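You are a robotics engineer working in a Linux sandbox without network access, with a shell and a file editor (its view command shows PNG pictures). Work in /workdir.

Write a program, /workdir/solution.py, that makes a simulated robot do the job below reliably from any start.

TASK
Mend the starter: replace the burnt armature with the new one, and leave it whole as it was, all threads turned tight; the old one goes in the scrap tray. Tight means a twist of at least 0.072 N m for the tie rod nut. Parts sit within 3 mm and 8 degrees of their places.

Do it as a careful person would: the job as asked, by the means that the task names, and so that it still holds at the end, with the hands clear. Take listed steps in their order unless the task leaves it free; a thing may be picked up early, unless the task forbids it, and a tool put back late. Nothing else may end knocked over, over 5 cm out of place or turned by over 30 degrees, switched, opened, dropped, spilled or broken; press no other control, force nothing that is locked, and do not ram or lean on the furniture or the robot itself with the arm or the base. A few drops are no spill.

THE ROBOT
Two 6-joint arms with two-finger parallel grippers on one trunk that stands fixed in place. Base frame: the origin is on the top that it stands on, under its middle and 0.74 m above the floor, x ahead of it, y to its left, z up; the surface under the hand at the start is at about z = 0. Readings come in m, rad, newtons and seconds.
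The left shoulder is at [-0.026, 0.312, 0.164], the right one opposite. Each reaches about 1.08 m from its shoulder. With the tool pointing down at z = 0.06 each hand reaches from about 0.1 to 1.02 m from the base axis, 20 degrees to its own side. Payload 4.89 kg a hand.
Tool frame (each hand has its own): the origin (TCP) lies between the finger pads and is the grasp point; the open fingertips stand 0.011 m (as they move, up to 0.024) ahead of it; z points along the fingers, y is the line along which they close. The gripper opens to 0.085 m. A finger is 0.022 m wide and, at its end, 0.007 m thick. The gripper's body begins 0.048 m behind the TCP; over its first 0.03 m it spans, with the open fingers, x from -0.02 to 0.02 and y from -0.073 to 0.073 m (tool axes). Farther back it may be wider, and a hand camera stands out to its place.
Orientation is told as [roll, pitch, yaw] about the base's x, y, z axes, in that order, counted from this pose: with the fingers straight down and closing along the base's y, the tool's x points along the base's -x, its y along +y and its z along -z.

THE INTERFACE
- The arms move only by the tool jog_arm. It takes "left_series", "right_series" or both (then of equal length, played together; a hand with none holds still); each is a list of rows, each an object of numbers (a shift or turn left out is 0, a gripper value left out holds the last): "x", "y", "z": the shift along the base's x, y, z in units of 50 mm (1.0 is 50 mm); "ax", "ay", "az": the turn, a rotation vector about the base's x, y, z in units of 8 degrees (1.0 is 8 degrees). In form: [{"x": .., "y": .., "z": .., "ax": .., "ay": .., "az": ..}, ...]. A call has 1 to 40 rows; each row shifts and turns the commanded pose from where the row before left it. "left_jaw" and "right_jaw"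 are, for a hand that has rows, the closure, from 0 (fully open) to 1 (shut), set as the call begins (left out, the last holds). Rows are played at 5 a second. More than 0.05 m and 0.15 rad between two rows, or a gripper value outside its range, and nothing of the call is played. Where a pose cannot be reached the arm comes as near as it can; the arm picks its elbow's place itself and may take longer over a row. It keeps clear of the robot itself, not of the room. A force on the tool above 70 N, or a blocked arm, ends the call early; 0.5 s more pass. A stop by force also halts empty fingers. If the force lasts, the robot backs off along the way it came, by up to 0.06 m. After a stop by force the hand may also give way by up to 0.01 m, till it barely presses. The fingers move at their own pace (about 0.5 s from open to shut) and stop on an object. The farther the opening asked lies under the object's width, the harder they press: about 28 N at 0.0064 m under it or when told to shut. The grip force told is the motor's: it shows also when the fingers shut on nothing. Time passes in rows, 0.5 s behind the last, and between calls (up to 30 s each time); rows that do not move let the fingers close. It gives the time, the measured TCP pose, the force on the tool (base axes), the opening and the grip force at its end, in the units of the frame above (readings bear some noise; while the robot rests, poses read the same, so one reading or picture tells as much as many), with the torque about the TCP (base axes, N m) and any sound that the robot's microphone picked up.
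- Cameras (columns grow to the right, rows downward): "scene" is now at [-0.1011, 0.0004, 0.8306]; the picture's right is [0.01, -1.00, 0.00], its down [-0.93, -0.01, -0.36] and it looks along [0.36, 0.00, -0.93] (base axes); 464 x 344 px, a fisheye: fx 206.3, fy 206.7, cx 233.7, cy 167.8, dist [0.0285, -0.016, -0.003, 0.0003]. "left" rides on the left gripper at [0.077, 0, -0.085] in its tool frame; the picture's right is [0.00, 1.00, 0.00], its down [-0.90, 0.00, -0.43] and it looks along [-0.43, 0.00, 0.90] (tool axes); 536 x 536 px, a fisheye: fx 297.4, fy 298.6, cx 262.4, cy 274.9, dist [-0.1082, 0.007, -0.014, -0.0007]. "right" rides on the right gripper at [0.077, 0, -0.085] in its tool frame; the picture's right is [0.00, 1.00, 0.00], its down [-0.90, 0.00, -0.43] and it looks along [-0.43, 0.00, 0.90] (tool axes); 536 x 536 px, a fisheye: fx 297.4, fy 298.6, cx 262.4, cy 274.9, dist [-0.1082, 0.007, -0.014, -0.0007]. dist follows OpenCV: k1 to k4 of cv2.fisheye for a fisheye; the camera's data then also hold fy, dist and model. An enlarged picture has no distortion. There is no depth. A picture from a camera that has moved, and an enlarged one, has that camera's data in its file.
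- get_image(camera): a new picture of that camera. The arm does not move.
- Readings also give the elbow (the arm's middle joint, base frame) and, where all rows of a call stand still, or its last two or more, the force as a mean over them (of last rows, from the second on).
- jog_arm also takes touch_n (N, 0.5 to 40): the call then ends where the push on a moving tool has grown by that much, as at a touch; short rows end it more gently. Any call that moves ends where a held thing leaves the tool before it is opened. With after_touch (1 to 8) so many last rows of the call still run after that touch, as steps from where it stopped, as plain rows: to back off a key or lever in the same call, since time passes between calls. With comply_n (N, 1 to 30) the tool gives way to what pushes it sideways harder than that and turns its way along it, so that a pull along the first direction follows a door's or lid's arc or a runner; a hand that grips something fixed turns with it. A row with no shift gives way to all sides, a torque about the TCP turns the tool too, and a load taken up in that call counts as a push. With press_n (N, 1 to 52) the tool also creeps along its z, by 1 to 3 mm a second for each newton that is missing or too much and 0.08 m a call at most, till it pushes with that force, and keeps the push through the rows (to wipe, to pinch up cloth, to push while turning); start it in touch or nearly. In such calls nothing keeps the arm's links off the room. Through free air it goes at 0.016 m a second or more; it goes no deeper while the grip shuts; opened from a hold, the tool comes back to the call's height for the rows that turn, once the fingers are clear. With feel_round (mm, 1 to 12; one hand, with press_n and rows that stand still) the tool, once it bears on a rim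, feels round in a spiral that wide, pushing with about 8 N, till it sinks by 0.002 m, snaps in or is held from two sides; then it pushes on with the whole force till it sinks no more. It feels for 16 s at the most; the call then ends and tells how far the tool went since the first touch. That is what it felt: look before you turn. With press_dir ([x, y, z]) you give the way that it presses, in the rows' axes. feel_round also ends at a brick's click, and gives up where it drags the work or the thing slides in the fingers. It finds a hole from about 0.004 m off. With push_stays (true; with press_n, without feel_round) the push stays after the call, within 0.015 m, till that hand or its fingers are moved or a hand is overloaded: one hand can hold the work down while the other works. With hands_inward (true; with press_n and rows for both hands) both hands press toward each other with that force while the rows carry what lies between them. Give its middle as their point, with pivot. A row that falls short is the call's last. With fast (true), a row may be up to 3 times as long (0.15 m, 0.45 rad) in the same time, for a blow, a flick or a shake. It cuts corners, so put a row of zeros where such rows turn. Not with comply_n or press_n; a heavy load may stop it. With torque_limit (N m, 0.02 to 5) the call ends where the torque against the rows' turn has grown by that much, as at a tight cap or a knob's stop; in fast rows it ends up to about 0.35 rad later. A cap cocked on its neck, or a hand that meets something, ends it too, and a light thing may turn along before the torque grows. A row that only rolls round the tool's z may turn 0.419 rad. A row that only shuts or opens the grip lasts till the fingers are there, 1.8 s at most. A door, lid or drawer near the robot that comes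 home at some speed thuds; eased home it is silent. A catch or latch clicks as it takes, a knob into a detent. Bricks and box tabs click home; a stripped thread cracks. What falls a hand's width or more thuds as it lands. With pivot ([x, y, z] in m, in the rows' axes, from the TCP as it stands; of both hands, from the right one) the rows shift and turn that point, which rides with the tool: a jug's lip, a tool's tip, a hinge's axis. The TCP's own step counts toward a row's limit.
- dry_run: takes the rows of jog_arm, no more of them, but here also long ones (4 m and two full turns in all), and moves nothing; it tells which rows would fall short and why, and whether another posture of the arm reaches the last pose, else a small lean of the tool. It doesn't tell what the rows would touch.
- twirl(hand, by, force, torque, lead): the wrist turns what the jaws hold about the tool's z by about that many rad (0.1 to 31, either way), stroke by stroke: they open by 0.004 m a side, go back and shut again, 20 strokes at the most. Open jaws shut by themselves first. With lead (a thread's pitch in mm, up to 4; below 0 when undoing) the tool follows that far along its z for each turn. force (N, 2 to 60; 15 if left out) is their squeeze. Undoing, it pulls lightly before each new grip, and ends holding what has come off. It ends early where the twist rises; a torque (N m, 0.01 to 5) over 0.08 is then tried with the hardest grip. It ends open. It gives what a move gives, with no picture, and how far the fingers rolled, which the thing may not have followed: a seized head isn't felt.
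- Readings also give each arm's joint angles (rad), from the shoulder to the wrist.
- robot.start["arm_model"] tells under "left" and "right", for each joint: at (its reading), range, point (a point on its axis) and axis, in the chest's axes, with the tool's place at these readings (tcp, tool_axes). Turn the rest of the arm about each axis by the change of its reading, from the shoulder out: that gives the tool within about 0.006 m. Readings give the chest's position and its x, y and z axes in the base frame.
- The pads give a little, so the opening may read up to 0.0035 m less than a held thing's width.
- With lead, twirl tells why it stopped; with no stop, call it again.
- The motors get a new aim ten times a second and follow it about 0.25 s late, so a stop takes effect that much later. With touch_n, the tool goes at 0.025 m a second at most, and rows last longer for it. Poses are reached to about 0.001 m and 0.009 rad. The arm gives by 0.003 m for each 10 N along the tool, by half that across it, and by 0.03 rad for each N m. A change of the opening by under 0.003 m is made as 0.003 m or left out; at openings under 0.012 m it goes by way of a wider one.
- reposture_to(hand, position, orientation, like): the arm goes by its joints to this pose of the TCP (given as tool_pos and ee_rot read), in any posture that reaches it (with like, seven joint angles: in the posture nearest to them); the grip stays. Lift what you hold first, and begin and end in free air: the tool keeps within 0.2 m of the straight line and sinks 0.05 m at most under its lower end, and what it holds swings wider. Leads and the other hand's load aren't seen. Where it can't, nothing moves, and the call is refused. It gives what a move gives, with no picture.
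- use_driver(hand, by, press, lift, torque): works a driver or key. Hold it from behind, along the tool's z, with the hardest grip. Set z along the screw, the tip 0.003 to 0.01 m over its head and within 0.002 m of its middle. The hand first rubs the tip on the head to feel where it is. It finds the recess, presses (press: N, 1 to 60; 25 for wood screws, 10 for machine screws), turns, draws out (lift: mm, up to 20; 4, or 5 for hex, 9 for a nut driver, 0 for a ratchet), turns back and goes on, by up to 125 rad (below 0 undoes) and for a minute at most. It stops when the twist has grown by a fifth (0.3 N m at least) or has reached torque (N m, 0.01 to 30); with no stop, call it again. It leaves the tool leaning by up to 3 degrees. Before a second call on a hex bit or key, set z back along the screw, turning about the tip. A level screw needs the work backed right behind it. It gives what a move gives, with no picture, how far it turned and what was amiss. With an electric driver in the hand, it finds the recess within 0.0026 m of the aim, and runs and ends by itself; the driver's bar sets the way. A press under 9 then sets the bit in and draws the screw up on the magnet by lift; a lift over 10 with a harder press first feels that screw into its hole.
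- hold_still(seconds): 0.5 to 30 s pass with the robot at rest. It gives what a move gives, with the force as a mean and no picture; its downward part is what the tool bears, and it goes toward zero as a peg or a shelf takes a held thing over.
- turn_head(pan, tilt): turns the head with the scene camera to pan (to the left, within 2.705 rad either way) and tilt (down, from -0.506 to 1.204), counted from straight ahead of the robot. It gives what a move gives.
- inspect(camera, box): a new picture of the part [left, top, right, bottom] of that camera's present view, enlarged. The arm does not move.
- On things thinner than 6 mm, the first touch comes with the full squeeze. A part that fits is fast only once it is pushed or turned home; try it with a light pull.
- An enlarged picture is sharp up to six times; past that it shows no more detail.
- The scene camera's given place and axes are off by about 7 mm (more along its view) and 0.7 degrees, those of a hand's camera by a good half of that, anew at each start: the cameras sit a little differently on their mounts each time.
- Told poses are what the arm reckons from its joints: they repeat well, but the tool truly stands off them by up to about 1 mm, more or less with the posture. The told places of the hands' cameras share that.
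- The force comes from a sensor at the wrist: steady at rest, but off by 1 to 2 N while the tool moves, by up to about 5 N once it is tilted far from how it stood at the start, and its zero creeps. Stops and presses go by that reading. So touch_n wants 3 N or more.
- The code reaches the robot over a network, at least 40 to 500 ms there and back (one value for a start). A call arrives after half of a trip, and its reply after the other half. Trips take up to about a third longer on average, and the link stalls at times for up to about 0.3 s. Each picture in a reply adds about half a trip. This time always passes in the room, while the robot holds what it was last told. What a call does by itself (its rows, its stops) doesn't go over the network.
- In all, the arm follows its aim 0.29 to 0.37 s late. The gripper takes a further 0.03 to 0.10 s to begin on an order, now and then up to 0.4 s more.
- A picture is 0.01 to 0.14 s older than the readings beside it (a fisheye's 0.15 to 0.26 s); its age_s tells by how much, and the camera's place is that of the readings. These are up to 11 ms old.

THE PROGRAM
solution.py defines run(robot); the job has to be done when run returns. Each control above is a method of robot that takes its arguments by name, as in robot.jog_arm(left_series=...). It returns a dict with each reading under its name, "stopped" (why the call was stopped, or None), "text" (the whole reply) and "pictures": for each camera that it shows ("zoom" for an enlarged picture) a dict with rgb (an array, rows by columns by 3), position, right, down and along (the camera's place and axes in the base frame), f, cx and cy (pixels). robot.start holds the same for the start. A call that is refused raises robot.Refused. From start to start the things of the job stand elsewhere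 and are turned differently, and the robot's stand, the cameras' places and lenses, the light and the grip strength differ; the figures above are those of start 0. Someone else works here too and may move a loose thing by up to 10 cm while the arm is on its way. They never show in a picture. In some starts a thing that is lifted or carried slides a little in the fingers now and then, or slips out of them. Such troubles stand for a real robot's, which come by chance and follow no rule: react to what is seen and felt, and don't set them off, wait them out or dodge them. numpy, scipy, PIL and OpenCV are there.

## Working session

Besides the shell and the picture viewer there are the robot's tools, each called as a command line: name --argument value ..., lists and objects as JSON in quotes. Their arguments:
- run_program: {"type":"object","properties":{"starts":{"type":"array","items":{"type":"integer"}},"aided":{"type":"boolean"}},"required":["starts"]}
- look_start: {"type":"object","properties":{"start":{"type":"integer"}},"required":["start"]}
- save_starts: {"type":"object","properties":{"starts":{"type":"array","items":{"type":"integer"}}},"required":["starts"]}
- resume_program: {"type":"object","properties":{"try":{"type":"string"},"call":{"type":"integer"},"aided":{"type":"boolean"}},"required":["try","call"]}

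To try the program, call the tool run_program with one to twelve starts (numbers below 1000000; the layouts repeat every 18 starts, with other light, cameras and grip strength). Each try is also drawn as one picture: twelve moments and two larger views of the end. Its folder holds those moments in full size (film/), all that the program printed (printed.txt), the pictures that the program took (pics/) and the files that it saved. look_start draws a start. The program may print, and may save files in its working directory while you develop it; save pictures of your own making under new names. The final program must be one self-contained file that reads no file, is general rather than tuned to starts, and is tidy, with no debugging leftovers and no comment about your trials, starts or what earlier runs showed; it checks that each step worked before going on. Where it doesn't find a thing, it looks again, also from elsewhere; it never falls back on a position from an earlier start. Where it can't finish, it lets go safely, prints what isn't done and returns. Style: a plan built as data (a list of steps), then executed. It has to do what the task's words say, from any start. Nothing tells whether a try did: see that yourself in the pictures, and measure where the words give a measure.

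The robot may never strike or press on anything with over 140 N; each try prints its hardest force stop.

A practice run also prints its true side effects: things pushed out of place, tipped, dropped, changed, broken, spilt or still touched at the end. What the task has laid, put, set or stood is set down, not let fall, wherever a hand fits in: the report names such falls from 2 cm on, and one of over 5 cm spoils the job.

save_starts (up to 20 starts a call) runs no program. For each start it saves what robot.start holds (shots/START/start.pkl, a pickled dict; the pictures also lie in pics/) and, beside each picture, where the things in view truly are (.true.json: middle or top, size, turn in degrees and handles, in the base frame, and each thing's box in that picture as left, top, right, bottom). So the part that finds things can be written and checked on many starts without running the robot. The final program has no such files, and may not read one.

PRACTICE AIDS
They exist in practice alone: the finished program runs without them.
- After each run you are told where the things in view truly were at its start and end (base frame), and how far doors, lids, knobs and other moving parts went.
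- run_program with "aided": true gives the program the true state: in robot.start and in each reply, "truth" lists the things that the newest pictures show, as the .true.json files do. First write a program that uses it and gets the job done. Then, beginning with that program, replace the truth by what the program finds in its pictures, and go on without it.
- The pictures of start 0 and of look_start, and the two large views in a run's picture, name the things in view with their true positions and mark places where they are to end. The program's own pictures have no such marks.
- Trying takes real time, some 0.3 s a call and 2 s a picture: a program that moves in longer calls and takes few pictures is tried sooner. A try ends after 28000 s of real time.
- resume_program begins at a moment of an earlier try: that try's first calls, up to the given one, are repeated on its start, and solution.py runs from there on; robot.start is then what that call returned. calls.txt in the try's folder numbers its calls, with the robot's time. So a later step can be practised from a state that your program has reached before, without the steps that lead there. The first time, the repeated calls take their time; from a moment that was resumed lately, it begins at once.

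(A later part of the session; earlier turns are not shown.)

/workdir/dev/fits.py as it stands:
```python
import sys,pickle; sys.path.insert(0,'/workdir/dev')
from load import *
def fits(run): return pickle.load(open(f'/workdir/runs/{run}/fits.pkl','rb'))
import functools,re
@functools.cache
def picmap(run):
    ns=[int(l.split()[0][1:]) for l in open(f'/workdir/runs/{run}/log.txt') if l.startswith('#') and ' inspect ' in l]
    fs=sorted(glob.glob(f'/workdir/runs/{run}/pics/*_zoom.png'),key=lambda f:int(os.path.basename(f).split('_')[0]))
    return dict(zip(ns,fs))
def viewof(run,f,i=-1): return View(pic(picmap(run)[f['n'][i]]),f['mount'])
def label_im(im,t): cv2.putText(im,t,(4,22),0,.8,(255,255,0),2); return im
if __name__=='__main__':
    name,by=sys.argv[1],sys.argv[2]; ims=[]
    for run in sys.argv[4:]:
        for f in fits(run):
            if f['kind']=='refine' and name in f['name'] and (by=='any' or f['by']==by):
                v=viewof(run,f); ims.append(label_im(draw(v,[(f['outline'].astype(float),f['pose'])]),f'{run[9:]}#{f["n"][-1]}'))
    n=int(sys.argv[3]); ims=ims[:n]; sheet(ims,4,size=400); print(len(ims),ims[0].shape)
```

```bash
cd /workdir; cat src/f_steps.py src/g_plan.py
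```

```text
# ---------------------------------------------------------------- handling the parts

HOVER = 0.035       # how far over a grip the hand stops for a last look
TRAY_FLOOR = 0.004


class Hands(Bench):
    """Taking, carrying and putting down."""

    def choose(self, part, ways):
        """The best of the ways to take the part; if possible at a yaw that has not failed, and a flat one as before."""
        fresh = [way for way in ways if all(abs(wrap(yaw_of(way[0]) - snag, HALF)) > 0.3 for snag in part.snags)]
        square = [way for way in fresh if part.period >= QUARTER and abs(way[0][:3, 1] @ part.pose[:3, 1]) > 0.9]
        for some in square, fresh:
            with suppress(Cramped):
                return self.best(some, '', part.hang)
        return self.best(ways, f'take the {part.name}', part.hang)

    def sight(self, part, ways=Part.grips):
        """Bring the open jaws over a part and see exactly how it sits."""
        seated = part.place == 'starter'
        views = [self.find(self.starter if seated else part)]
        if seated:
            part.pose = self.starter.pose @ part.seat
        self.travel(shift(z=HOVER) @ self.choose(part, ways(part))[0], part.span + part.play)
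        if seated and not part.threaded:
            return
        views.append(self.arm.picture(part.points, 0.016))
        radius, lifts = (0.0, np.arange(-0.001, 0.015, 0.0007)) if seated else (0.002, spread(0.014, 0.001))
        turn = part.period / 2 if part.threaded and not part.lying else 0.06
        pose, score = self.match(views[1], part, part.pose, radius, lifts, turn)
        if score < SURE:
            part.place, part.lost = 'loose', True
            raise Trouble(f'the {part.name} is no longer there')
        if seated:
            part.pose = refine(views[1:], part.outline, pose, (0, 0, 0.001, 0, 0, 0.1))
            return
        # Along this line of sight, the part is where the view from above crosses it, or else right on the bench.
        seen = replace(part, pose=pose)
        ray = seen.middle - views[1].camera[:3, 3]
        ray /= ray[2]
        rise = (part.middle - seen.middle)[:2] @ ray[:2] / (ray[:2] @ ray[:2] + 0.02)
        rise = rise if seen.level + rise > 0.004 else -seen.level
        part.pose = refine(views, part.outline, shift(*rise * ray) @ pose, part.freedom)

    def straddle(self, part, ways=Part.grips):
        """Lower the open jaws round the part that was just sighted; the way that they go on."""
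        arm, way = self.arm, self.choose(part, ways(part))
        grip, hover = way[0], shift(z=HOVER) @ way[0]
        if not np.allclose(hover, arm.pose, atol=0.6):
            self.travel(hover)
        arm.line_up(hover, -PAD * UP)
        touched = arm.move(arm.at_height(grip[2, 3]), stride=0.003, touch_n=5)
        short = (arm.pose - grip)[2, 3]
        if short > (0.014 if part.tilt else 0.004):
            part.snags += (yaw_of(grip),)
            raise Trouble(f'the fingers met something on their way to the {part.name}')
        arm.line_up(shift(z=short + 0.0015) @ grip if touched or short > 0.0015 else grip, -PAD * UP)
        return way

    def unscrew(self, nut):
        """Turn a nut until it comes off its rod and stays in the jaws."""
        for _ in range(6):
            self.sight(nut)
            self.straddle(nut)
            self.arm.do('twirl', hand=self.arm.side, by=-31, force=20, torque=1.0, lead=-1.0)
            if self.arm.holding:
                nut.pose[2, 3] = self.arm.pose[2, 3] - PAD - nut.grip
                return
        raise Trouble(f'the {nut.name} does not come off')

    def grasp(self, part, z):
        """Close the jaws on the part between them, note how it sits there, and lift the hand to height z."""
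        arm, place = self.arm, part.place
        arm.jaws(0 if part.threaded else part.span - 0.003 - 0.001 * part.weight)
        if not (arm.holding and -0.0035 < arm.read('grip_width') - part.span < 0.1 * part.span):
            part.place, part.lost, part.snags = 'loose', True, (*part.snags, yaw_of(arm.pose))
            raise Trouble(f'the jaws missed the {part.name}')
        start = arm.pose
        hold = inv(start) @ part.pose
        pitch = frame(pitch=pitch_of(hold))
        yaw = yaw_of(pitch.T @ hold)
        yaw = yaw - part.period * round(wrap(yaw, HALF) / part.period) if part.period >= QUARTER else 0
        self.hold = shift(hold[0, 3], 0, hold[2, 3]) @ pitch @ frame(yaw=yaw)
        self.held, part.place, part.pose, part.snags = part, 'hand', start @ self.hold, ()
        if arm.move(arm.within_reach(arm.at_height(z)), stride=0.004, touch_n=5 + part.weight) and arm.holding:
            arm.move(start, stride=0.002, touch_n=5 + part.weight)
            self.release(place)
            part.lost, part.perches = True, ()
            raise Trouble(f'the {part.name} sticks')
        self.check_grip()

    def take(self, part):
        """Get the part into the jaws, whichever way up it is, and lift it clear."""
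        if part.threaded and part.place == 'starter':
            self.unscrew(part)
        else:
            self.sight(part)
            self.straddle(part)
        self.grasp(part, max(CRUISE + part.hang, self.arm.pose[2, 3] + 0.01))

    def check_grip(self):
        if not self.arm.holding:
            raise Trouble(f'the {self.held.name} has left the jaws')

    def check_hold(self):
        """See whether the held part has slid or turned in the jaws; too little of a nut shows there to tell."""
        arm, part = self.arm, self.held
        if part.threaded:
            return self.check_grip()
        pads, outline = arm.pose @ shift(z=-PAD), moved(part.outline, shift(z=PAD) @ self.hold)
        view = arm.picture(apply(pads, outline[:, :3]), 0.016)
        self.check_grip()
        turn = 0.3 if part.period >= QUARTER else 0.0
        slips = [[shift(x, 0, z) for x, z in product(spread(0.005, 0.001), np.arange(-0.01, 0.0035, 0.001))],
                 [frame(pitch=angle) for angle in spread(0.2, 0.02)], [frame(yaw=angle) for angle in spread(turn, 0.02)]]
        found = pads
        for moves in slips * 2:
            found, _ = search(view, outline, [found @ move for move in moves], 0, 0.001)
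        found = refine([view], outline, found, (0.002, 0.001, 0.002, 0, 0.03, turn / 6))
        (shown, before, _), (_, after, _) = (view.edges(outline, pose) for pose in (pads, found))
        moved_by = norm(after - before, axis=1)[shown].max(initial=0) * view.pixel(pads[:3, 3])
        old, new = (search(view, outline, [pose], 0, 0.001)[1] for pose in (pads, found))
        if moved_by > 0.0015 and new > max(SURE, 1.1 * old):
            self.hold = inv(arm.pose) @ found @ shift(z=PAD) @ self.hold

    def lower(self, goal):
        """Bring the held part straight down till it bears; how far over the goal the hand is then."""
        arm = self.arm
        stopped = arm.move(arm.at_height(goal[2, 3] - 0.014), stride=0.001, touch_n=4 + self.held.weight)
        self.check_grip()
        if not stopped:
            raise Trouble(f'nothing bears the {self.held.name}')
        return (arm.pose - goal)[2, 3]

    def leave(self, place):
        """Note that the held part is out of the jaws, under where it was."""
        part = self.held
        part.pose = self.arm.pose @ self.hold
        part.pose, part.place, self.held = part.resting(part.middle[:2], yaw_of(part.pose), part.tilt), place, None

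    def release(self, place):
        """Open the jaws where the part has come to rest, and rise."""
        self.leave(place)
        self.arm.jaws(self.arm.read('grip_width') + 0.014)
        self.arm.go(self.above(self.arm.pose), stride=0.01)

    def descend(self, pose, gap):
        """Carry the held part to that gap over the pose, feeling for anything in the way."""
        arm, part = self.arm, self.held
        self.travel(self.above(pose @ inv(self.hold)))
        self.check_hold()
        goal = shift(z=gap) @ pose @ inv(self.hold)
        arm.line_up(self.above(goal), self.hold[:3, 3])
        if arm.move(goal, stride=0.004, touch_n=4 + part.weight):
            self.check_grip()
            raise Trouble(f'the {part.name} met something on its way down')

    def on_site(self, part, site):
        """The part's pose on a site, the same way up as it was; the site's yaw is that of the hand."""
        return site @ part.resting((0, 0), yaw_of(self.hold), part.tilt)

    def put_down(self, site, place):
        pose = self.on_site(self.held, site)
        self.descend(pose, 0.02)
        if self.lower(pose @ inv(self.hold)) > 0.012:
            raise Trouble(f'something is under the {self.held.name}')
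        self.release(place)

    def ways_down(self, part, site):
        """The ways to put a part on a site and, if it has fallen, to go on and turn it there."""
        there = replace(part, pose=self.on_site(part, site))
        return [[there.pose @ inv(self.hold), *rest] for rest in (there.turnings() if part.tilt else [[]])]

    def bare_site(self, part):
        """Where a part can be put: on bare bench between the arms, leaving the wide places free."""
        middle, loose = self.starter.pose[:2, 3] * (0.9, 0.6), self.parts_in('loose')
        turns = YAWS[[0, 1, 7, 2, 6, 3, 5, 4]] if part.tilt else YAWS[[0, 2, 6, 4]]
        for margin in np.linspace(0.015, 0.005, 8):
            need = max(part.reach if part.lying else part.radius, (part.span + part.play) / 2, 0.018) + margin
            room = distance_transform_edt(self.wood) * CELL
            for other in self.starter, *loose:
                room = np.minimum(room, norm(GROUND - other.middle[:2], axis=-1) - max(other.radius, other.height / 2))
            spots, room = (table[::3, ::3][room[::3, ::3] > need] for table in (GROUND, room))
            crowding = sum((0.14 - norm(spots - other.middle[:2], axis=1)).clip(0) for other in loose if other.colour)
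            spots = spots[np.argsort(norm(spots - middle, axis=1) + 3 * room + 3 * crowding)[:200]]
            sites = (frame(spot, self.arm.swing(frame(spot)) + turn) for spot, turn in product(spots, turns))
            with suppress(Cramped):
                way = self.best((way for site in sites for way in self.ways_down(part, site)), '', part.hang, 0.7 * ROOM)
                site = frame(apply(way[0] @ self.hold, UP * part.height / 2)[:2], yaw_of(way[0]))
                view = self.look([site[:3, 3]], 0.1, yaws=yaw_of(site) + YAWS)
                for other in loose:
                    if other.colour:
                        self.spot(view, other, 0.13)
                distance = norm(GROUND - site[:2, 3], axis=-1)
                if view.ground('wood')[distance < need - 0.005].mean() > 0.975 and self.room(way, self.posts()) > NO_ROOM:
                    return site
                self.wood &= distance > 0.006
        raise Cramped(f'the {self.arm.side} arm finds no bare spot for the {part.name}')

    def set_aside(self, part):
        """Put a part on bare bench; for one that is on the starter, the site is found before it is taken."""
        if part.place == 'loose':
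            self.take(part)
        if part.place == 'starter':
            self.hold = shift(z=-part.hang)
        site = self.bare_site(part)
        if part.place == 'starter':
            self.take(part)
        self.put_down(site, 'loose')

    def turn_over(self, part):
        """Give a fallen part one turn toward upright, where it lies."""
        self.sight(part, Part.turnings)
        _, lifted, turned, end = self.straddle(part, Part.turnings)
        self.grasp(part, lifted[2, 3])
        self.arm.go(turned, stride=0.01)
        self.lower(end)
        self.release('loose')
        part.lost = True

    def stand_up(self, part):
        """Turn a loose part until it is the right way up, moving it to where there is room for that."""
        for _ in range(6):
            self.find(part)
            if not part.tilt:
                return
            try:
                self.turn_over(part)
            except Cramped:
                self.set_aside(part)
        raise Trouble(f'the {part.name} does not stand up')

    def starter_has_moved(self):
        """Whether the end of the base plate that shows beside the hand is off its known place."""
        pose = self.starter.pose
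        near = BASE_PLATE[BASE_PLATE[:, 0] * (pose[:3, 0] @ self.arm.pose[:3, 0]) < 0]
        found, score = search(self.arm.picture(apply(pose, near[:, :3])), near, [pose], 0.008, 0.0007)
        return score < SURE or apart(found, pose) > 0.002

    def insert(self):
        """Put the held part on its seat, feeling round a little where it does not go in at once."""
        arm, part, starter = self.arm, self.held, self.starter
        ways = [[starter.pose @ part.seat @ frame(yaw=turn) @ inv(self.hold)] for turn in (0, HALF)]
        goal = self.best(ways, f'put the {part.name} on', enough=ROOM / 2 if part.period >= QUARTER else np.inf)[0]
        seat, gap = inv(starter.pose) @ goal @ self.hold, part.entry - part.seat[2, 3]
        self.travel(self.above(goal))
        if self.starter_has_moved():
            self.find(starter)
        self.descend(starter.pose @ seat, gap)
        for offset in ((0, 0), *(0.0009 * around(6)), *(0.0018 * around(8))):
            goal = shift(*offset) @ starter.pose @ seat @ inv(self.hold)
            arm.line_up(shift(z=gap) @ goal, self.hold[:3, 3])
            if self.lower(goal) < part.rise + 0.002:
                return self.release('starter')
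            arm.go(arm.at_height(goal[2, 3] + gap), stride=0.004)
            self.check_hold()
        raise Trouble(f'the {part.name} does not go home')

    def lay_in_tray(self):
        """Put the held armature in the tray on its side; if it is upright, lower it about its foot."""
        arm, part = self.arm, self.held
        self.find(self.tray)
        headings = np.add.outer((0, HALF), spread(0.5, 0.25)).ravel()
        if part.lying:
            sites = [self.tray.pose @ frame(UP * TRAY_FLOOR, heading) for heading in headings]
            way = self.best([[self.on_site(part, site) @ inv(self.hold)] for site in sites], 'reach into the tray')
            return self.put_down(frame(sites[0][:3, 3], yaw_of(way[0])), 'tray')
        slant = np.radians(np.linspace(14, 87, 24))
        heights = np.maximum(part.grip * np.cos(slant) + 0.004 * np.sin(slant),
                             (part.grip - 0.0325) * np.cos(slant) + part.radius * np.sin(slant)) + TRAY_FLOOR + 0.0015
        runs = part.grip * (np.sin(slant.clip(0, np.radians(62))) - np.sin(slant[0])) - 0.012
        ways = [[self.tray.pose @ frame(yaw=heading) @ frame((run, 0, height), facing, lean * np.cos(facing)) @ shift(z=PAD)
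                 for run, height, lean in zip(runs, heights, np.radians(np.linspace(*leans, len(slant))))]
                for heading, facing, *leans in product(headings, (0, HALF), (30, 42), (0, 12, 24, 36))]
        way = self.best(ways, 'reach into the tray')
        self.travel(shift(z=0.06) @ way[0])
        arm.move(shift(z=0.012) @ way[0], stride=0.004, touch_n=5)
        if not arm.move(shift(z=-0.03) @ way[0], stride=0.001, touch_n=3) or not arm.holding:
            raise Trouble(f'the {part.name} did not meet the floor of the tray')
        pads = apply(arm.pose, -PAD * UP)[2]
        way = [shift(z=min(0.0, pads - height)) @ pose for pose, height in zip(way, heights)]
        if arm.move(*way, stride=0.003, touch_n=15) and arm.pose[2, 3] > way[-1][2, 3] + 0.008:
            raise Trouble(f'the {part.name} does not lie down')
        self.release('tray')
        part.pose = part.resting(self.tray.pose[:3, 3], yaw_of(part.pose), QUARTER)


# ---------------------------------------------------------------- the job

FIRM = 0.12         # N m; the twist that the nuts are given, well over the 0.072 asked for
TIGHT = 0.085       # N m; the least that will do where the hexagon begins to prise the jaws apart


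class Job(Hands):
    """The steps. Each starts from whatever state things are in, so it can be tried again."""

    def survey(self):
        """Find the things and the bounds of the bench, and bring out the arm that suits the starter's place."""
        self.use(None)
        for arm in self.arms:
            for stop in arm.way_to_rest:
                arm.go(stop)
        view = self.overview()
        self.starter.pose = frame(yaw=QUARTER)
        if not self.spot(view, self.starter):
            raise Trouble('the starter is not to be seen')
        hidden = [thing for thing in (self.tray, *self.parts_in('loose')) if not self.spot(view, thing)]
        for thing in hidden:
            thing.pose, thing.lost = self.starter.pose, True
        self.wood = largest(view.ground('wood'))
        self.wall = GROUND[self.wood][:, 1].min()
        pale = view.ground('pale') & np.all(GROUND > (self.starter.pose[0, 3], self.wall + 0.04), -1)
        patches, _ = label(pale)
        pale &= np.bincount(patches.ravel())[patches] > 300
        self.leaflets = np.array([GROUND[column.argmax(), k] for k, column in enumerate(pale.T)
                                  if column.any() and k % 3 == 0]).reshape(-1, 2)
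        work = [self.starter.pose @ shift(x, 0, z) for x, z in ((ROD, 0.15), (-ROD, 0.15), (ROD, 0.19), (-ROD, 0.19),
                                                                (0, 0.118), (0, 0.27))]
        self.worker = max(self.arms, key=lambda arm: min(0.015, *(
            max(self.gap(arm, pose @ frame(yaw=turn), self.posts(), pose[:3, 3]) for turn in (0, HALF)) for pose in work)))
        self.use(self.worker)
        for thing in hidden:
            self.find(thing)

    def locate(self, part):
        """Find a loose part; a nut may turn out to be on its rod after all."""
        if part.place == 'loose':
            self.find(part)
            if part.threaded and apart(part.pose, self.starter.pose @ part.seat) < 0.003:
                part.place = 'starter'

    def remove(self, part):
        """Take a part off the starter and put it on the bench."""
        self.locate(part)
        if part.place == 'starter' or apart(part.pose, self.starter.pose) < self.starter.radius:
            self.set_aside(part)
            self.find(part)

    def scrap(self, part):
        """Lay a part in the scrap tray, and see that it is there."""
        if part.place != 'tray':
            self.find(self.tray)
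            self.take(part)
            self.lay_in_tray()
        view = self.find(self.tray)
        inside = np.all(abs((GROUND - self.tray.pose[:2, 3]) @ self.tray.pose[:2, :2]) < (0.064, 0.049), -1)
        if np.sum(inside & ~view.ground('red', TRAY_FLOOR + part.radius)) * CELL ** 2 < 2 * part.radius ** 2:
            part.place, part.lost = 'loose', True
            raise Trouble(f'the {part.name} is not in the tray')

    def fit(self, part):
        """Put a part on its seat in the starter; a flat one has to show there straight."""
        self.locate(part)
        if part.place != 'starter':
            if part.tilt:
                self.stand_up(part)
            self.find(self.starter)
            self.take(part)
            if part.tilt:
                raise Trouble(f'the {part.name} has fallen over')
            self.insert()
        if part.period >= QUARTER:
            view = self.find(self.starter)
            seat = self.starter.pose @ part.seat
            part.pose, score = self.match(view, part, seat, 0.006, turn=QUARTER / 2)
            if score < SURE or apart(part.pose, seat) > 0.0025 or abs(wrap(yaw_of(part.pose) - yaw_of(seat))) > 0.1:
                part.place = 'loose'
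                raise Trouble(f'the {part.name} is off its seat')

    def run_down(self, nut):
        """Screw a nut down its rod until it bears on the cover."""
        self.fit(nut)
        stopped = None
        for _ in range(7):
            self.sight(nut)
            if stopped and nut.pose[2, 3] < nut.seat[2, 3] + 0.002:
                return
            self.straddle(nut)
            stopped = self.arm.do('twirl', hand=self.arm.side, by=31, force=15, torque=0.1, lead=1.0)
        self.take(nut)
        raise Trouble(f'the {nut.name} does not go down its thread')

    def tighten(self, nut):
        """Turn a nut on with the hardest grip until the wrist feels that it is tight."""
        arm = self.arm
        for _ in range(4):
            self.sight(nut)
            self.straddle(nut)
            slack, twist, tight = arm.twist(), 0.0, False
            arm.jaws(0)
            start = arm.pose
            for turn in np.arange(0.1, 1.05, 0.1):
                if tight or not arm.holding:
                    break
                arm.go(start @ frame(yaw=-turn))
                twist = max(twist, arm.twist() - slack)
                tight = twist >= (TIGHT if arm.read('grip_width') > nut.width + 0.0006 else FIRM)
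            arm.jaws(nut.width + nut.play)
            if tight:
                return
        raise Trouble(f'the {nut.name} does not get tight')

    def withdraw(self):
        """Take the hand clear."""
        self.use(None)

    def recover(self):
        """Get the hand up out of the work and empty: note a part that has left the jaws, or put it down."""
        arm, part = self.arm, self.held
        arm.do('hold_still', seconds=1)
        if part and not arm.holding:
            self.leave('loose')
            part.lost = True
        if not self.held:
            arm.jaws(arm.read('grip_width') + 0.01)
        arm.go(self.above(arm.pose), stride=0.01)
        if self.held:
            self.set_aside(part)

    def carry_out(self, step, parts):
        """Do one step, trying again after trouble; whether it is done."""
        trouble = None
        for arm in self.arms:
            arm.dead_ends = []
        for _ in range(8):
            try:
                if not trouble:
                    self.use(self.worker)
                elif self.arm:
                    self.recover()
                    self.use(self.other(self.arm) if isinstance(trouble, Cramped) else self.arm)
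                getattr(self, step)(*parts)
                return True
            except (Trouble, self.robot.Refused) as error:
                trouble = error
                print(f'{step}: {error}')
        return False

    def give_up(self):
        """Put down what is held and take the hand clear."""
        for action in self.recover, self.withdraw:
            with suppress(Trouble, self.robot.Refused):
                if self.arm:
                    action()


PLAN = [
    ('survey',),
    ('remove', 'first nut'),
    ('remove', 'second nut'),
    ('remove', 'end cover'),
    ('remove', 'brush plate'),
    ('scrap', 'burnt armature'),
    ('fit', 'new armature'),
    ('fit', 'brush plate'),
    ('fit', 'end cover'),
    ('run_down', 'first nut'),
    ('run_down', 'second nut'),
    ('tighten', 'first nut'),
    ('tighten', 'second nut'),
    ('withdraw',),
]


def run(robot):
    job = Job(robot)
    for number, (step, *names) in enumerate(PLAN):
        if not job.carry_out(step, [job.parts[name] for name in names]):
            job.give_up()
            print('Not done:', '; '.join(' '.join(rest) for rest in PLAN[number:]))
            return
    print('The starter is mended and the burnt armature is in the scrap tray.')
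```

```bash
cd /workdir; cat src/z_debug.py; cat dev/probe_upset.py; cat dev/reachmap.py
```

```text
# ================================================================ DEV ONLY
import pickle as _pk, sys as _sys, time as _time, traceback as _tb
_LOG = open('log.txt', 'w'); _FITS = []; _J = []
def _log(*a): _LOG.write(' '.join(map(str, a)) + '\n'); _LOG.flush()
def _p(p): return '[%.1f %.1f %.1f y%.1f l%.1f]' % (*(1e3 * p[:3, 3]), np.degrees(yaw_of(p)), np.degrees(lean_of(p)))
def _name(o):
    j = _J[0]
    return next((t.name for t in (j.starter, j.tray, *j.parts.values()) if t.outline is o), 'held ' + j.held.name if j.held else '?')
_WATCH = ('starter case', 'scrap tray', 'tie rod nut', 'end cover', 'brush plate', 'new armature', 'burnt armature')
class _Proxy:
    def __init__(s, r): s._r = r; s.start = r.start; s.Refused = r.Refused; s.n = 0; s.seen = {}
    def __getattr__(s, name):
        def call(**k):
            s.n += 1; o = getattr(s._r, name)(**k); fr = _sys._getframe(1); chain = []
            while fr and len(chain) < 4:
                if fr.f_code.co_name not in ('do', 'move', 'go', 'carry_out', 'run', '_run'): chain.append(fr.f_code.co_name)
                if fr.f_code.co_name == 'carry_out': break
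                fr = fr.f_back
            sd = 'right' if 'right_series' in k or k.get('hand') == 'right' or k.get('camera') == 'right' else 'left'
            if name == 'dry_run':
                if 'short' in o['text']: _log('   DRY', chain[-1], o['text'][:130])
                return o
            if name == 'hold_still' and _J[0].arm: sd = _J[0].arm.side
            for p in o.get('pictures', {}).values(): p['n'] = s.n
            ks = {a: (len(b) if a.endswith('series') else round(b, 3) if isinstance(b, float) else b) for a, b in k.items()}
            line = '#%d t%.0f %s %s %s' % (s.n, o.get('time', 0), '<'.join(c for c in chain if c[0] != '<'), name, ','.join(f'{a[-6:]}={b}' for a, b in ks.items()))
            if sd + '_tool_pos' in o and name != 'inspect':
                line += ' %s F%s Mz%s w%s g%s' % (_p(frame(o[sd + '_tool_pos'], *o[sd + '_ee_rot'][::-1])), o[sd + '_force'], o[sd + '_moment'][2], o[sd + '_grip_width'], o[sd + '_gripper_force'])
            if o.get('stopped'): line += ' STOP ' + str(o['stopped'])[:160]
            ex = [l for l in o['text'].split('\n') if not l.startswith(('time', 'left_', 'right_', 'chest', 'head pan', 'stopped')) and l.strip() and 'joints allow' not in l]
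            if ex and name not in ('inspect', 'get_image'): line += ' TEXT ' + ' | '.join(ex)[:220]
            _log(line)
            tr = o.get('truth')
            if tr:
                tr = tr if isinstance(tr, list) else tr['things']
                new = []
                for t in tr:
                    if t['name'] in _WATCH:
                        txt = '%s %s y%s l%s z%s' % (t['name'], t['centre'][:2], t['yaw'], t['tilt'], t['foot_top_z'][0])
                        if txt not in s.seen: s.seen[txt] = 1; new.append(txt)
                if new: _log('   TRUE', '; '.join(new))
            return o
        return call
_search, _refine = search, refine
def search(view, outline, poses, radius, step, odds=None):
    t = _time.process_time(); pose, score = _search(view, outline, poses, radius, step, odds)
    if _sys._getframe(1).f_code.co_name == 'check_hold' or (_sys._getframe(1).f_code.co_name == '<listcomp>' and score < .3 and radius < .01): return pose, score
    _log('   search', _name(outline), 'r%.0f' % (radius * 1e3), _p(pose), 'score %.2f' % score, 'cpu %.1f' % (_time.process_time() - t))
    _FITS.append(dict(kind='search', n=[view.picture.get('n')], name=_name(outline), outline=outline, pose=pose, mount=view.mount, score=score, by=_sys._getframe(1).f_code.co_name))
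    return pose, score
def refine(views, outline, pose, *a, **k):
    new = _refine(views, outline, pose, *a, **k); by = _sys._getframe(1).f_code.co_name
    _log('   refine', _name(outline), _p(new), ('slip ' + _p(shift(z=PAD) @ inv(_J[0].arm.pose) @ new)) if by == 'check_hold' else '', np.round(views[0].mount * 1e3, 1) if len(views) > 2 else '')
    _FITS.append(dict(kind='refine', n=[v.picture.get('n') for v in views], name=_name(outline), outline=outline, pose=new, mount=views[0].mount, by=by, hand=_J[0].arm.pose))
    return new
_carry, _init, _run, _print = Job.carry_out, Job.__init__, run, print
def _carry_out(self, step, parts):
    _log('=== STEP', step, [p.name for p in parts]); ok = _carry(self, step, parts)
    _pk.dump([{**f, 'outline': f['outline'].astype(np.float32) if f['kind'] == 'refine' or f['score'] < .35 else None} for f in _FITS], open('fits.pkl', 'wb'))
    return ok
def _new_init(self, robot): _J[:] = [self]; _init(self, robot)
Job.carry_out, Job.__init__ = _carry_out, _new_init
_check = Job.check_hold
def _check_hold(self):
    old = self.hold; _check(self)
    if old is not self.hold: _log('   HOLD', _p(old), '->', _p(self.hold))
Job.check_hold = _check_hold
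def print(*a): _log('!!!', *a); _print(*a)
def run(robot):
    try: _run(_Proxy(robot))
    except Exception: _log(_tb.format_exc()); raise


def _upset(self, part, times):
    self.find(part)
    for k in range(times):
        if k:
            part.lost = True; self.find(part)
            if not part.lying: _log('PROBE not lying'); break
            part.pose = part.resting((*part.middle[:2], part.level), yaw_of(part.pose) + HALF, part.tilt)
        else:
            part.pose = part.resting((*part.middle[:2], part.level), yaw_of(part.pose), HALF)
        try: way = self.choose(part, part.turnings())
        except Cramped: _log('PROBE cramped'); break
        self.travel(shift(z=HOVER) @ way[0], part.span + part.play)
        _, lifted, turned, end = self.straddle(part, Part.turnings)
        self.grasp(part, lifted[2, 3]); self.arm.go(turned, stride=0.01); self.lower(end); self.release('loose')
    part.lost = True
    self.find(part); _log('PROBE result', part.name, _p(part.pose))
    ways = [w for w in part.grips() if lean_of(w[0]) < .01]
    self.travel(shift(z=HOVER) @ self.choose(part, ways)[0], part.span + part.play)
    self.arm.picture(part.points, 0.016); _log('PROBE hover')
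def _try(times):
    def step(self, part):
        try: _upset(self, part, times)
        except Trouble as e: _log('PROBE trouble', e); part.lost = True; self.recover()
    return step
Job.upset1, Job.upset2 = _try(1), _try(2)
PLAN[2:2] = [('upset2', 'first nut')]
PLAN[4:4] = [('upset1', 'second nut')]
PLAN[6:6] = [('upset1', 'end cover')]
PLAN[8:8] = [('upset1', 'brush plate')]
import sys; sys.path.insert(0,'/workdir/dev')
sys.argv,args=sys.argv[:1]+['none'],sys.argv[1:]
from offline import *
ims=[]
for run in args:
    k=int(run.split('start')[1])%18; v=View(pic(pics(run)[0])); j=Job(mock.Mock(k)); j.leaflets=np.zeros((0,2))
    j.starter.pose=frame(SS[k],QUARTER); wood=largest(v.ground('wood')); j.wall=GROUND[wood][:,1].min()
    j.parts['new armature'].place='tray'; p=j.parts['first nut']; p.place='loose'
    at=v.project(np.dstack([GROUND,np.zeros(GROUND.shape[:2])])).astype(np.float32)
    im=cv2.resize(cv2.remap(v.rgb,at,None,cv2.INTER_LINEAR).astype(np.uint8),None,fx=3,fy=3)
    for x in np.arange(0.0,.5,.025):
        for y in np.arange(-.6,.15,.025):
            p.pose=frame((x,y)); best=-1
            for a in j.arms:
                j.arm=a; posts=j.posts()
                for w in sorted(p.grips(),key=lambda w:lean_of(w[0])):
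                    r=j.gap(a,w[0],posts,p.middle)
                    if r>NO_ROOM: r=min(r,j.gap(a,j.above(w[0]),posts,p.middle))
                    best=max(best,r)
                    if best>.005: break
                if best>.005: break
            c=(0,255,0) if best>.005 else (255,255,0) if best>NO_ROOM else (255,0,0)
            cv2.circle(im,(int((y+.85)/CELL*3),int(x/CELL*3)),3,c,-1)
    ims.append(im[:420,130:790][::-1,::-1].copy())
sheet(ims,2)
```

View /tmp/m.png

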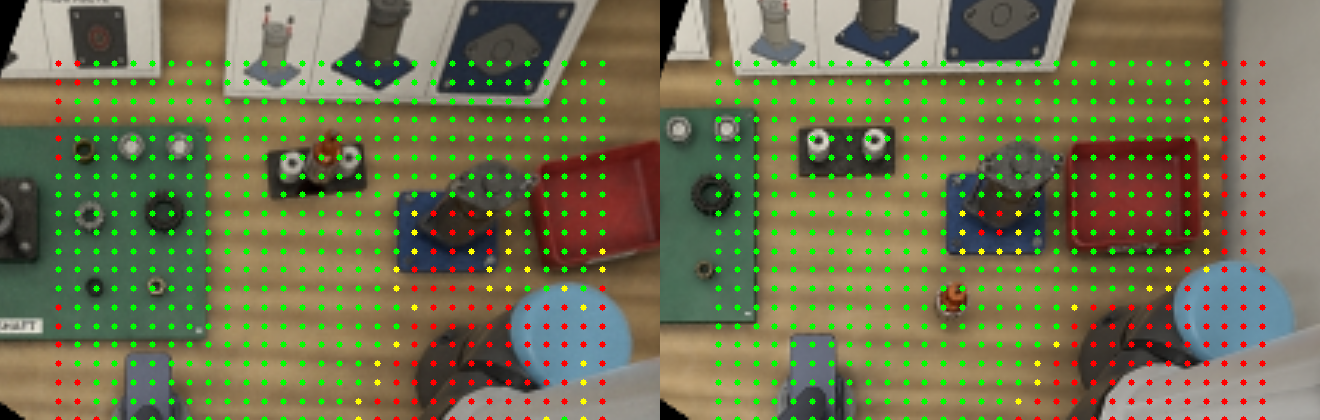

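```bash
cd /workdir; ls runs | grep 018; grep -n "PROBE\|!!!" runs/018_start*/log.txt | cut -c1-170 | head -70; cat dev/o.py dev/v.py
```

```text
018_start0
018_start12
018_start4
018_start5
018_start7
018_start8
runs/018_start0/log.txt:190:PROBE trouble the jaws missed the first nut
runs/018_start0/log.txt:283:PROBE trouble the jaws missed the second nut
runs/018_start0/log.txt:334:PROBE cramped
runs/018_start0/log.txt:354:PROBE result end cover [239.2 -152.6 -3.0 y119.6 l0.0]
runs/018_start0/log.txt:359:PROBE hover
runs/018_start0/log.txt:415:PROBE trouble the fingers met something on their way to the brush plate
runs/018_start0/log.txt:815:!!! run_down: the first nut is no longer there
runs/018_start0/log.txt:1214:!!! run_down: the first nut is no longer there
runs/018_start0/log.txt:1813:!!! run_down: the first nut is no longer there
runs/018_start0/log.txt:1882:!!! run_down: the first nut is no longer there
runs/018_start0/log.txt:2265:!!! run_down: the first nut is no longer there
runs/018_start0/log.txt:2473:!!! run_down: the jaws missed the first nut
runs/018_start0/log.txt:2626:!!! run_down: the first nut is no longer there
runs/018_start0/log.txt:2668:!!! run_down: the first nut is no longer there
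runs/018_start0/log.txt:2674:!!! Not done: run_down first nut; run_down second nut; tighten first nut; tighten second nut; withdraw
runs/018_start12/log.txt:108:!!! remove: the left arm was stopped: stopped in row 32 (left hand): the held thing left the tool; the commanded pose is now the measured one
runs/018_start12/log.txt:146:PROBE cramped
runs/018_start12/log.txt:172:PROBE result first nut [276.2 -129.2 10.0 y-155.5 l0.0]
runs/018_start12/log.txt:177:PROBE hover
runs/018_start12/log.txt:263:PROBE cramped
runs/018_start12/log.txt:289:PROBE result second nut [252.8 -94.7 16.0 y-55.6 l0.0]
runs/018_start12/log.txt:294:PROBE hover
runs/018_start12/log.txt:341:PROBE cramped
runs/018_start12/log.txt:360:PROBE result end cover [192.2 -46.6 -3.0 y121.4 l0.0]
runs/018_start12/log.txt:365:PROBE hover
runs/018_start12/log.txt:409:PROBE cramped
runs/018_start12/log.txt:429:PROBE result brush plate [384.6 -190.7 6.0 y129.5 l0.0]
runs/018_start12/log.txt:434:PROBE hover
runs/018_start12/log.txt:1046:!!! The starter is mended and the burnt armature is in the scrap tray.
runs/018_start4/log.txt:134:PROBE cramped
runs/018_start4/log.txt:160:PROBE result first nut [204.1 -286.0 10.0 y-77.3 l0.0]
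runs/018_start4/log.txt:165:PROBE hover
runs/018_start4/log.txt:249:PROBE cramped
runs/018_start4/log.txt:275:PROBE result second nut [167.4 -310.4 9.0 y-161.1 l180.0]
runs/018_start4/log.txt:282:PROBE hover
runs/018_start4/log.txt:331:PROBE cramped
runs/018_start4/log.txt:351:PROBE result end cover [156.5 -225.7 -3.0 y109.4 l0.0]
runs/018_start4/log.txt:356:PROBE hover
runs/018_start4/log.txt:404:PROBE cramped
runs/018_start4/log.txt:424:PROBE result brush plate [192.3 -130.1 3.0 y117.2 l0.0]
runs/018_start4/log.txt:429:PROBE hover
runs/018_start4/log.txt:748:!!! fit: the new armature does not go home
runs/018_start4/log.txt:768:!!! fit: the new armature has left the jaws
runs/018_start4/log.txt:1158:!!! run_down: the left arm has no room to take the second nut
runs/018_start4/log.txt:1183:!!! run_down: the right arm fell short
runs/018_start4/log.txt:1238:!!! run_down: the right arm has no room to take the second nut
runs/018_start4/log.txt:1291:!!! run_down: the left arm has no room to take the second nut
runs/018_start4/log.txt:1368:!!! run_down: the right arm has no room to take the second nut
runs/018_start4/log.txt:1397:!!! run_down: the left arm has no room to take the second nut
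runs/018_start4/log.txt:1665:!!! run_down: the right arm has no room to take the second nut
runs/018_start4/log.txt:1687:!!! run_down: the left arm has no room to take the second nut
runs/018_start4/log.txt:1693:!!! Not done: run_down second nut; tighten first nut; tighten second nut; withdraw
runs/018_start5/log.txt:132:PROBE cramped
runs/018_start5/log.txt:158:PROBE result first nut [311.5 -284.8 15.0 y-71.2 l180.0]
runs/018_start5/log.txt:163:PROBE hover
runs/018_start5/log.txt:248:PROBE cramped
runs/018_start5/log.txt:274:PROBE result second nut [311.5 -236.1 6.0 y-45.8 l0.0]
runs/018_start5/log.txt:279:PROBE hover
runs/018_start5/log.txt:310:!!! remove: the end cover has left the jaws
runs/018_start5/log.txt:339:PROBE cramped
runs/018_start5/log.txt:359:PROBE result end cover [305.7 -103.3 -3.0 y-152.8 l0.0]
runs/018_start5/log.txt:364:PROBE hover
runs/018_start5/log.txt:415:PROBE cramped
runs/018_start5/log.txt:435:PROBE result brush plate [252.6 -249.5 6.0 y-169.7 l0.0]
runs/018_start5/log.txt:440:PROBE hover
runs/018_start5/log.txt:708:!!! run_down: the first nut has left the jaws
runs/018_start5/log.txt:812:!!! run_down: the jaws missed the first nut
runs/018_start5/log.txt:1144:!!! The starter is mended and the burnt armature is in the scrap tray.
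runs/018_start7/log.txt:140:PROBE cramped
runs/018_start7/log.txt:166:PROBE result first nut [240.1 -132.0 9.0 y-65.9 l180.0]
# pictures with the fitted outline: size run:n,n ...
import sys; sys.path.insert(0,'/workdir/dev')
from fits import *
ims=[]
for a in sys.argv[3:]:
    run,ns=a.split(':'); F=fits(run)
    for n in ns.split(','):
        raw=n.endswith('r'); n=int(n.rstrip('r')); v=View(pic(picmap(run)[n])); fs=[f for f in F if f['n'][-1]==n and f['outline'] is not None]; items=[]
        if fs and not raw: v.mount=fs[-1]['mount']; items=[(fs[-1]['outline'].astype(float),fs[-1]['pose'])]
        ims.append(label_im(draw(v,items),f'{run[9:]}#{n}'))
sheet(ims,int(sys.argv[2]),size=int(sys.argv[1]))
import sys; sys.path.insert(0,'/workdir/dev')
from fits import *
ims=[]
for a in sys.argv[2:]:
    run,ns=a.split(':')
    for n in ns.split(','):
        ims.append(label_im(np.array(Image.open(picmap(run)[int(n)]).convert('RGB')),f'{run[9:]}#{n}'))
sheet(ims,min(4,len(ims)),size=int(sys.argv[1]))
```

```bash
cd /workdir; cat dev/offline.py | head -60; cat dev/load.py
```

```text
# offline checks of the seeing code on recorded pictures
import sys,time; sys.path.insert(0,'/workdir/dev')
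from fits import *
import load as L, mock
from holds import holds,MK
def job(hand):
    j=Job(mock.Mock(0)); j.arm=j.arms[0]; j.leaflets=np.zeros((0,2)); j.arm.reading=dict(j.arm.reading)
    j.arm.reading['left_tool_pos']=hand[:3,3]; j.arm.reading['left_ee_rot']=Rotation.from_matrix(hand[:3,:3]).as_euler('xyz')
    j.arm.reading['left_gripper_force']=20; j.arm.reading['left_grip_width']=.02
    return j
def P(p): return '[%.1f %.1f %.1f y%.1f l%.1f]'%(*1e3*p[:3,3],np.degrees(yaw_of(p)),np.degrees(lean_of(p)))
what=sys.argv[1]
for run in sys.argv[2:]:
    out=[]
    if what=='hold':
        for key in MK:
            for n,v,hand,by in holds(run,key):
                j=job(hand); p=j.held=MK[key](); j.hold=old=shift(z=-PAD-p.grip); j.arm.picture=lambda *a:v
                j.check_hold(); out.append('.' if j.hold is old else ' %s#%d%s '%(key,n,P(shift(z=PAD)@j.hold@shift(z=p.grip))))
            out.append('|')
    if what in('decoy','seat'):
        steps=[f for f in fits(run) if f['kind']=='refine' and f['name']=='starter' and f['by']=='find']
        Ls={len(job(np.eye(4)).starter_outline()):'cover'}
        j=job(np.eye(4)); j.parts['end cover'].place='loose'; Ls[len(j.starter_outline())]='ring'; j.parts['brush plate'].place='loose'; Ls[len(j.starter_outline())]='case'
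        cnt={}
        for f in steps:
            top=Ls.get(len(f['outline']),'cover' if len(f['outline'])>1000 and False else None)
            if top is None:
                zs=f['outline'][:,2]; top='cover' if np.any(abs(zs-.132)<1e-4) else 'ring' if np.any(abs(zs-.105)<1e-4) else 'case'
            cnt[top]=cnt.get(top,0)+1
            if cnt[top]>(3 if top=='case' else 2): continue
            v=viewof(run,f); j=job(f['hand']); j.starter.pose=f['pose']
            if what=='seat':
                if top=='case': continue
                p=j.parts['end cover' if top=='cover' else 'brush plate']; seat=f['pose']@p.seat
                q,s=j.match(v,p,seat,.006,turn=QUARTER/2); out.append(' %s %.2f d%.1f y%.1f;'%(top,s,1e3*apart(q,seat),np.degrees(wrap(yaw_of(q)-yaw_of(seat)))))
            else:
                for name in {'case':('brush plate','new armature'),'ring':('end cover',),'cover':('first nut',)}[top]:
                    p=j.parts[name]; p.place='loose'
                    q,s=j.identify(v,p,[(apply(f['pose'],UP*z),.05) for z in p.perches],np.clip(p.reach/12,.001,.003))
                    p.pose=q; q,_=j.identify(v,p,[(np.r_[p.middle[:2],p.level+z],.008) for z in (0,.006,.012)],.0012); q,s2=j.match(v,p,q,.008,turn=min(.05+.004/p.radius,.55))
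                    out.append(' %s:%.2f/%.2f d%.0f l%.0f'%(name[:5],s,s2,1e3*apart(q,f['pose']),np.degrees(lean_of(q))))
    if what in('hunt','close'):
        LOG=open(f'/workdir/runs/{run}/log.txt').read(); done=set()
        for f in fits(run):
            if not(f['kind']=='search' and f['by']=='hunt' if what=='hunt' else f['kind']=='refine' and f['by']=='find') or f['name'] in('scrap tray','starter'): continue
            n=f['n'][0]; v=viewof(run,f)
            if n in done: continue
            done.add(n); j=job(np.eye(4)); p=j.parts[f['name']]
            j.arm.reading['left_ee_rot']=[0,0,np.arctan2(v.told[0,0],-v.told[1,0])]
            upto=LOG[:LOG.index('\n#',LOG.index(f'#{n} t'))]
            def true(name):
                m=re.findall(name+r' \[([-\d.]+), ([-\d.]+)\] y([-\d.]+) l(\d+)',upto); return m and np.array(m[-1],float)
            t=true('tie rod nut' if 'nut' in p.name else p.name)
            if not len(t): continue
            if 'nut' in p.name and what=='close': t[:2]=f['pose'][:2,3]
            for o in j.parts.values():
                if o is not p and not o.threaded and len(true(o.name)): o.pose=frame(true(o.name)[:2]); o.place='loose'
            c=t[:2]+(.02,.03); t0=time.time()
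            if what=='hunt': p.pose,s=j.identify(v,p,[(np.r_[q,0],.07) for q in (c,*(c+.115*around(6)))],np.clip(p.reach/20,.001,.003))
import sys,json,glob,os,numpy as np,cv2
from PIL import Image
_src=''.join(open(f).read() for f in sorted(glob.glob('/workdir/src/[a-y]_*.py')))
exec(compile(_src,'sol','exec'),globals())
def pic(path):
    d=json.load(open(path[:-4]+'.json')); d['rgb']=np.array(Image.open(path).convert('RGB')); return d
def pics(run,pat='*zoom.png'): return sorted(glob.glob(f'/workdir/runs/{run}/pics/{pat}'))
def draw(view,items,scale=1,im=None):
    im=cv2.resize(np.clip(view.rgb,0,255).astype(np.uint8),None,fx=scale,fy=scale,interpolation=cv2.INTER_CUBIC)
    for o,p in items:
        sh,at,n=view.edges(o,p)
        for u,v in at[sh]: cv2.circle(im,(int(round(((u+.5)*scale-.5)*16)),int(round(((v+.5)*scale-.5)*16))),10,(0,255,0),-1,cv2.LINE_AA,4)
    return im
def sheet(ims,cols,out='/tmp/m.png',size=None):
    if size: ims=[cv2.resize(i,(size,size*i.shape[0]//i.shape[1]),interpolation=cv2.INTER_AREA) for i in ims]
    h=max(i.shape[0] for i in ims); w=max(i.shape[1] for i in ims)
    W=np.zeros((h*((len(ims)+cols-1)//cols),w*cols,3),np.uint8)
    for k,i in enumerate(ims): W[h*(k//cols):h*(k//cols)+i.shape[0],w*(k%cols):w*(k%cols)+i.shape[1]]=i
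    Image.fromarray(W).save(out)
SS=[(.355,-.235),(.305,-.285),(.355,-.235),(.305,-.235),(.255,-.385),(.355,-.385),(.355,-.235),(.255,-.235),(.355,-.285),(.305,-.285),(.255,-.385),(.255,-.385),(.255,-.235),(.355,-.235),(.355,-.235),(.255,-.385),(.305,-.435),(.255,-.235)]
np.set_printoptions(precision=2,suppress=True,linewidth=200)
```

```bash
cd /workdir; sed -n '155,200p' runs/018_start0/log.txt | grep -v "search" | cut -c1-190; echo; grep -n "inspect" runs/018_start0/log.txt | awk -F: '$1>770 && $1<2700' | cut -c1-70 | head -30; sed -n '1140,1158p' runs/018_start4/log.txt | cut -c1-230
```

```text
   TRUE tie rod nut [0.333, -0.125] y112.0 l91 z-0.001
#131 t368 jaws<release<_upset<step jog_arm series=3,ft_jaw=0.695 [314.4 -134.0 26.3 y23.0 l35.1] F[0.6, -0.8, -0.5] Mz0.05 w0.0259 g0.0
   TRUE tie rod nut [0.332, -0.129] y110.0 l98 z-0.001
#132 t372 release<_upset<step jog_arm series=16 [314.0 -133.2 181.6 y23.0 l35.1] F[0.3, -1.1, -1.0] Mz0.06 w0.0259 g0.2
#134 t376 travel<look<hunt jog_arm series=11 [390.0 -183.0 269.0 y-45.1 l0.2] F[0.0, -0.4, -0.5] Mz-0.01 w0.0259 g0.1
#135 t377 picture<look<hunt<find hold_still econds=0.5 [390.0 -183.1 269.0 y-45.1 l0.2] F[0.1, -0.5, -0.5] Mz0.0 w0.0259 g0.1
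#136 t0 picture<look<hunt<find inspect camera=left,box=[162, 40, 367, 245]
#138 t382 travel<look<examine jog_arm series=3 [402.4 -165.6 185.9 y-28.5 l0.3] F[0.4, -0.4, 0.0] Mz0.0 w0.0259 g0.1
#139 t384 picture<look<examine<find hold_still econds=0.5 [402.4 -165.7 186.2 y-28.6 l0.2] F[0.2, -0.7, -0.3] Mz0.0 w0.0259 g0.0
#140 t0 picture<look<examine<find inspect camera=left,box=[219, 89, 308, 178]
   refine first nut [328.4 -135.5 15.0 y27.9 l90.0]  
#142 t390 travel<_upset<step jog_arm series=19,ft_jaw=0.718 [318.9 -140.8 181.1 y-152.1 l64.7] F[0.4, -1.5, -1.8] Mz0.11 w0.0232 g0.0
#143 t392 travel<_upset<step jog_arm series=3 [318.7 -140.3 62.2 y-152.1 l65.1] F[0.6, -1.5, -2.2] Mz0.14 w0.0232 g0.0
#145 t395 straddle<_upset<step jog_arm series=12,ouch_n=5 [318.6 -140.6 27.1 y-152.0 l65.1] F[0.5, -1.8, -1.9] Mz0.17 w0.0232 g0.1
#146 t396 line_up<straddle<_upset jog_arm series=1 [318.6 -140.6 27.1 y-152.0 l65.1] F[0.0, -1.6, -1.6] Mz0.1 w0.0232 g0.1
#147 t398 jaws<grasp<_upset<step jog_arm series=3,ft_jaw=1.0 [318.8 -141.1 31.4 y-152.1 l65.4] F[0.0, 0.0, 6.4] Mz0.13 w0.0067 g27.3
   TRUE tie rod nut [0.336, -0.132] y116.0 l99 z-0.002
PROBE trouble the jaws missed the first nut
#148 t400 recover<step hold_still econds=1 [318.8 -141.2 31.4 y-152.2 l65.4] F[-0.1, -0.4, 6.5] Mz0.12 w0.0067 g27.4
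#149 t402 jaws<recover<step jog_arm series=3,ft_jaw=0.804 [318.7 -141.5 32.9 y-152.1 l65.5] F[0.6, -2.0, -2.2] Mz0.19 w0.0167 g0.1
   TRUE tie rod nut [0.336, -0.132] y116.0 l98 z-0.001
#150 t406 recover<step jog_arm series=15 [318.4 -140.3 176.1 y-152.2 l64.8] F[0.2, -1.6, -2.5] Mz0.13 w0.0167 g0.1
=== STEP remove ['second nut']
#153 t408 travel<look<bare_site jog_arm series=1 [318.4 -140.5 181.2 y-152.2 l64.8] F[0.4, -1.9, -2.4] Mz0.2 w0.0167 g0.1
#154 t413 travel<look<bare_site jog_arm series=17 [349.7 -169.1 185.9 y-52.0 l0.4] F[0.2, -0.6, -0.6] Mz0.0 w0.0167 g0.1
#155 t414 picture<look<bare_site<set_aside hold_still econds=0.5 [349.6 -169.2 185.9 y-52.1 l0.3] F[0.3, -0.5, -0.4] Mz-0.01 w0.0167 g0.1
#156 t0 picture<look<bare_site<set_aside inspect camera=left,box=[158, 35, 369, 246]
#158 t417 travel<look<examine jog_arm series=6 [355.4 -314.9 186.3 y-89.9 l0.3] F[0.0, -0.6, -0.5] Mz-0.01 w0.0167 g0.0

777:#544 t0 picture<look<hunt<find inspect camera=left,box=[161, 42, 3
786:#548 t0 picture<look<examine<find inspect camera=left,box=[219, 88
802:#552 t0 picture<look<examine<find inspect camera=left,box=[221, 88
807:#556 t0 picture<look<examine<find inspect camera=left,box=[219, 87
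813:#561 t0 picture<sight<turn_over<stand_up inspect camera=left,box=[
821:#568 t0 picture<look<hunt<find inspect camera=left,box=[162, 41, 3
830:#572 t0 picture<look<examine<find inspect camera=left,box=[218, 88
846:#576 t0 picture<look<hunt<find inspect camera=left,box=[161, 39, 3
887:#580 t0 picture<look<examine<find inspect camera=left,box=[220, 89
903:#584 t0 picture<look<hunt<find inspect camera=left,box=[161, 40, 3
944:#588 t0 picture<look<examine<find inspect camera=left,box=[218, 89
960:#592 t0 picture<look<hunt<find inspect camera=left,box=[163, 40, 3
998:#596 t0 picture<look<examine<find inspect camera=left,box=[219, 89
1014:#600 t0 picture<look<examine<find inspect camera=left,box=[218, 8
1018:#603 t0 picture<look<examine<find inspect camera=left,box=[218, 8
1023:#607 t0 picture<look<hunt<find inspect camera=left,box=[163, 40, 
1032:#611 t0 picture<look<examine<find inspect camera=left,box=[220, 8
1048:#615 t0 picture<look<hunt<find inspect camera=left,box=[160, 40, 
1089:#619 t0 picture<look<examine<find inspect camera=left,box=[219, 8
1105:#623 t0 picture<look<hunt<find inspect camera=left,box=[163, 41, 
1145:#627 t0 picture<look<examine<find inspect camera=left,box=[218, 8
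1157:#631 t0 picture<look<hunt<find inspect camera=left,box=[162, 40, 
1195:#635 t0 picture<look<examine<find inspect camera=left,box=[220, 8
1212:#640 t0 picture<sight<turn_over<stand_up inspect camera=left,box=
1220:#647 t0 picture<look<hunt<find inspect camera=left,box=[161, 40, 
1229:#651 t0 picture<look<examine<find inspect camera=left,box=[219, 8
1245:#655 t0 picture<look<hunt<find inspect camera=left,box=[162, 40, 
1286:#659 t0 picture<look<examine<find inspect camera=left,box=[219, 8
1302:#663 t0 picture<look<hunt<find inspect camera=left,box=[163, 40, 
1343:#667 t0 picture<look<examine<find inspect camera=left,box=[218, 8
   search second nut r1 [75.7 -297.4 9.0 y-141.1 l180.0] score 0.51 cpu 0.0
   search second nut r8 [75.7 -299.4 7.0 y-131.1 l0.0] score 0.47 cpu 0.1
   search second nut r1 [75.7 -299.4 10.0 y-131.1 l0.0] score 0.51 cpu 0.0
   search second nut r8 [68.7 -300.4 15.0 y-0.0 l90.0] score 0.45 cpu 0.1
   search second nut r1 [68.7 -300.4 18.0 y-0.0 l90.0] score 0.41 cpu 0.0
   search second nut r8 [75.7 -299.4 19.0 y-131.1 l180.0] score 0.55 cpu 0.1
   search second nut r1 [75.7 -299.4 16.0 y-131.1 l180.0] score 0.53 cpu 0.0
   refine second nut [75.7 -299.3 10.0 y-131.3 l0.0]  
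#744 t1760 travel<look<examine jog_arm series=13 [256.2 -304.6 185.9 y89.9 l0.2] F[-0.2, 0.3, 1.1] Mz0.01 w0.0221 g0.0
#745 t1761 picture<look<examine<find hold_still econds=0.5 [256.1 -305.1 186.1 y89.8 l0.2] F[-0.2, 0.3, 1.2] Mz0.01 w0.0221 g0.1
#746 t0 picture<look<examine<find inspect camera=left,box=[148, 31, 377, 260]
   search starter r8 [255.0 -384.8 0.0 y89.6 l0.0] score 0.63 cpu 0.4
   refine starter [254.9 -384.5 0.0 y89.6 l0.0]  
#748 t1765 travel<look<examine jog_arm series=12 [155.5 -294.2 185.7 y3.7 l0.2] F[0.5, 0.1, 0.8] Mz-0.02 w0.0221 g0.1
#749 t1766 picture<look<examine<find hold_still econds=0.5 [155.6 -294.2 185.6 y3.7 l0.2] F[-0.1, 0.0, 0.7] Mz-0.01 w0.0221 g0.0
#750 t0 picture<look<examine<find inspect camera=left,box=[217, 94, 306, 183]
   search second nut r8 [76.4 -298.6 10.0 y-145.6 l0.0] score 0.51 cpu 0.1
   refine second nut [76.0 -298.7 10.0 y-145.8 l0.0]  
!!! run_down: the left arm has no room to take the second nut
```

```bash
cd /workdir; python3 dev/v.py 330 018_start0:140,548,561,572,640,651 018_start4:750
```

```text
(no output)
```

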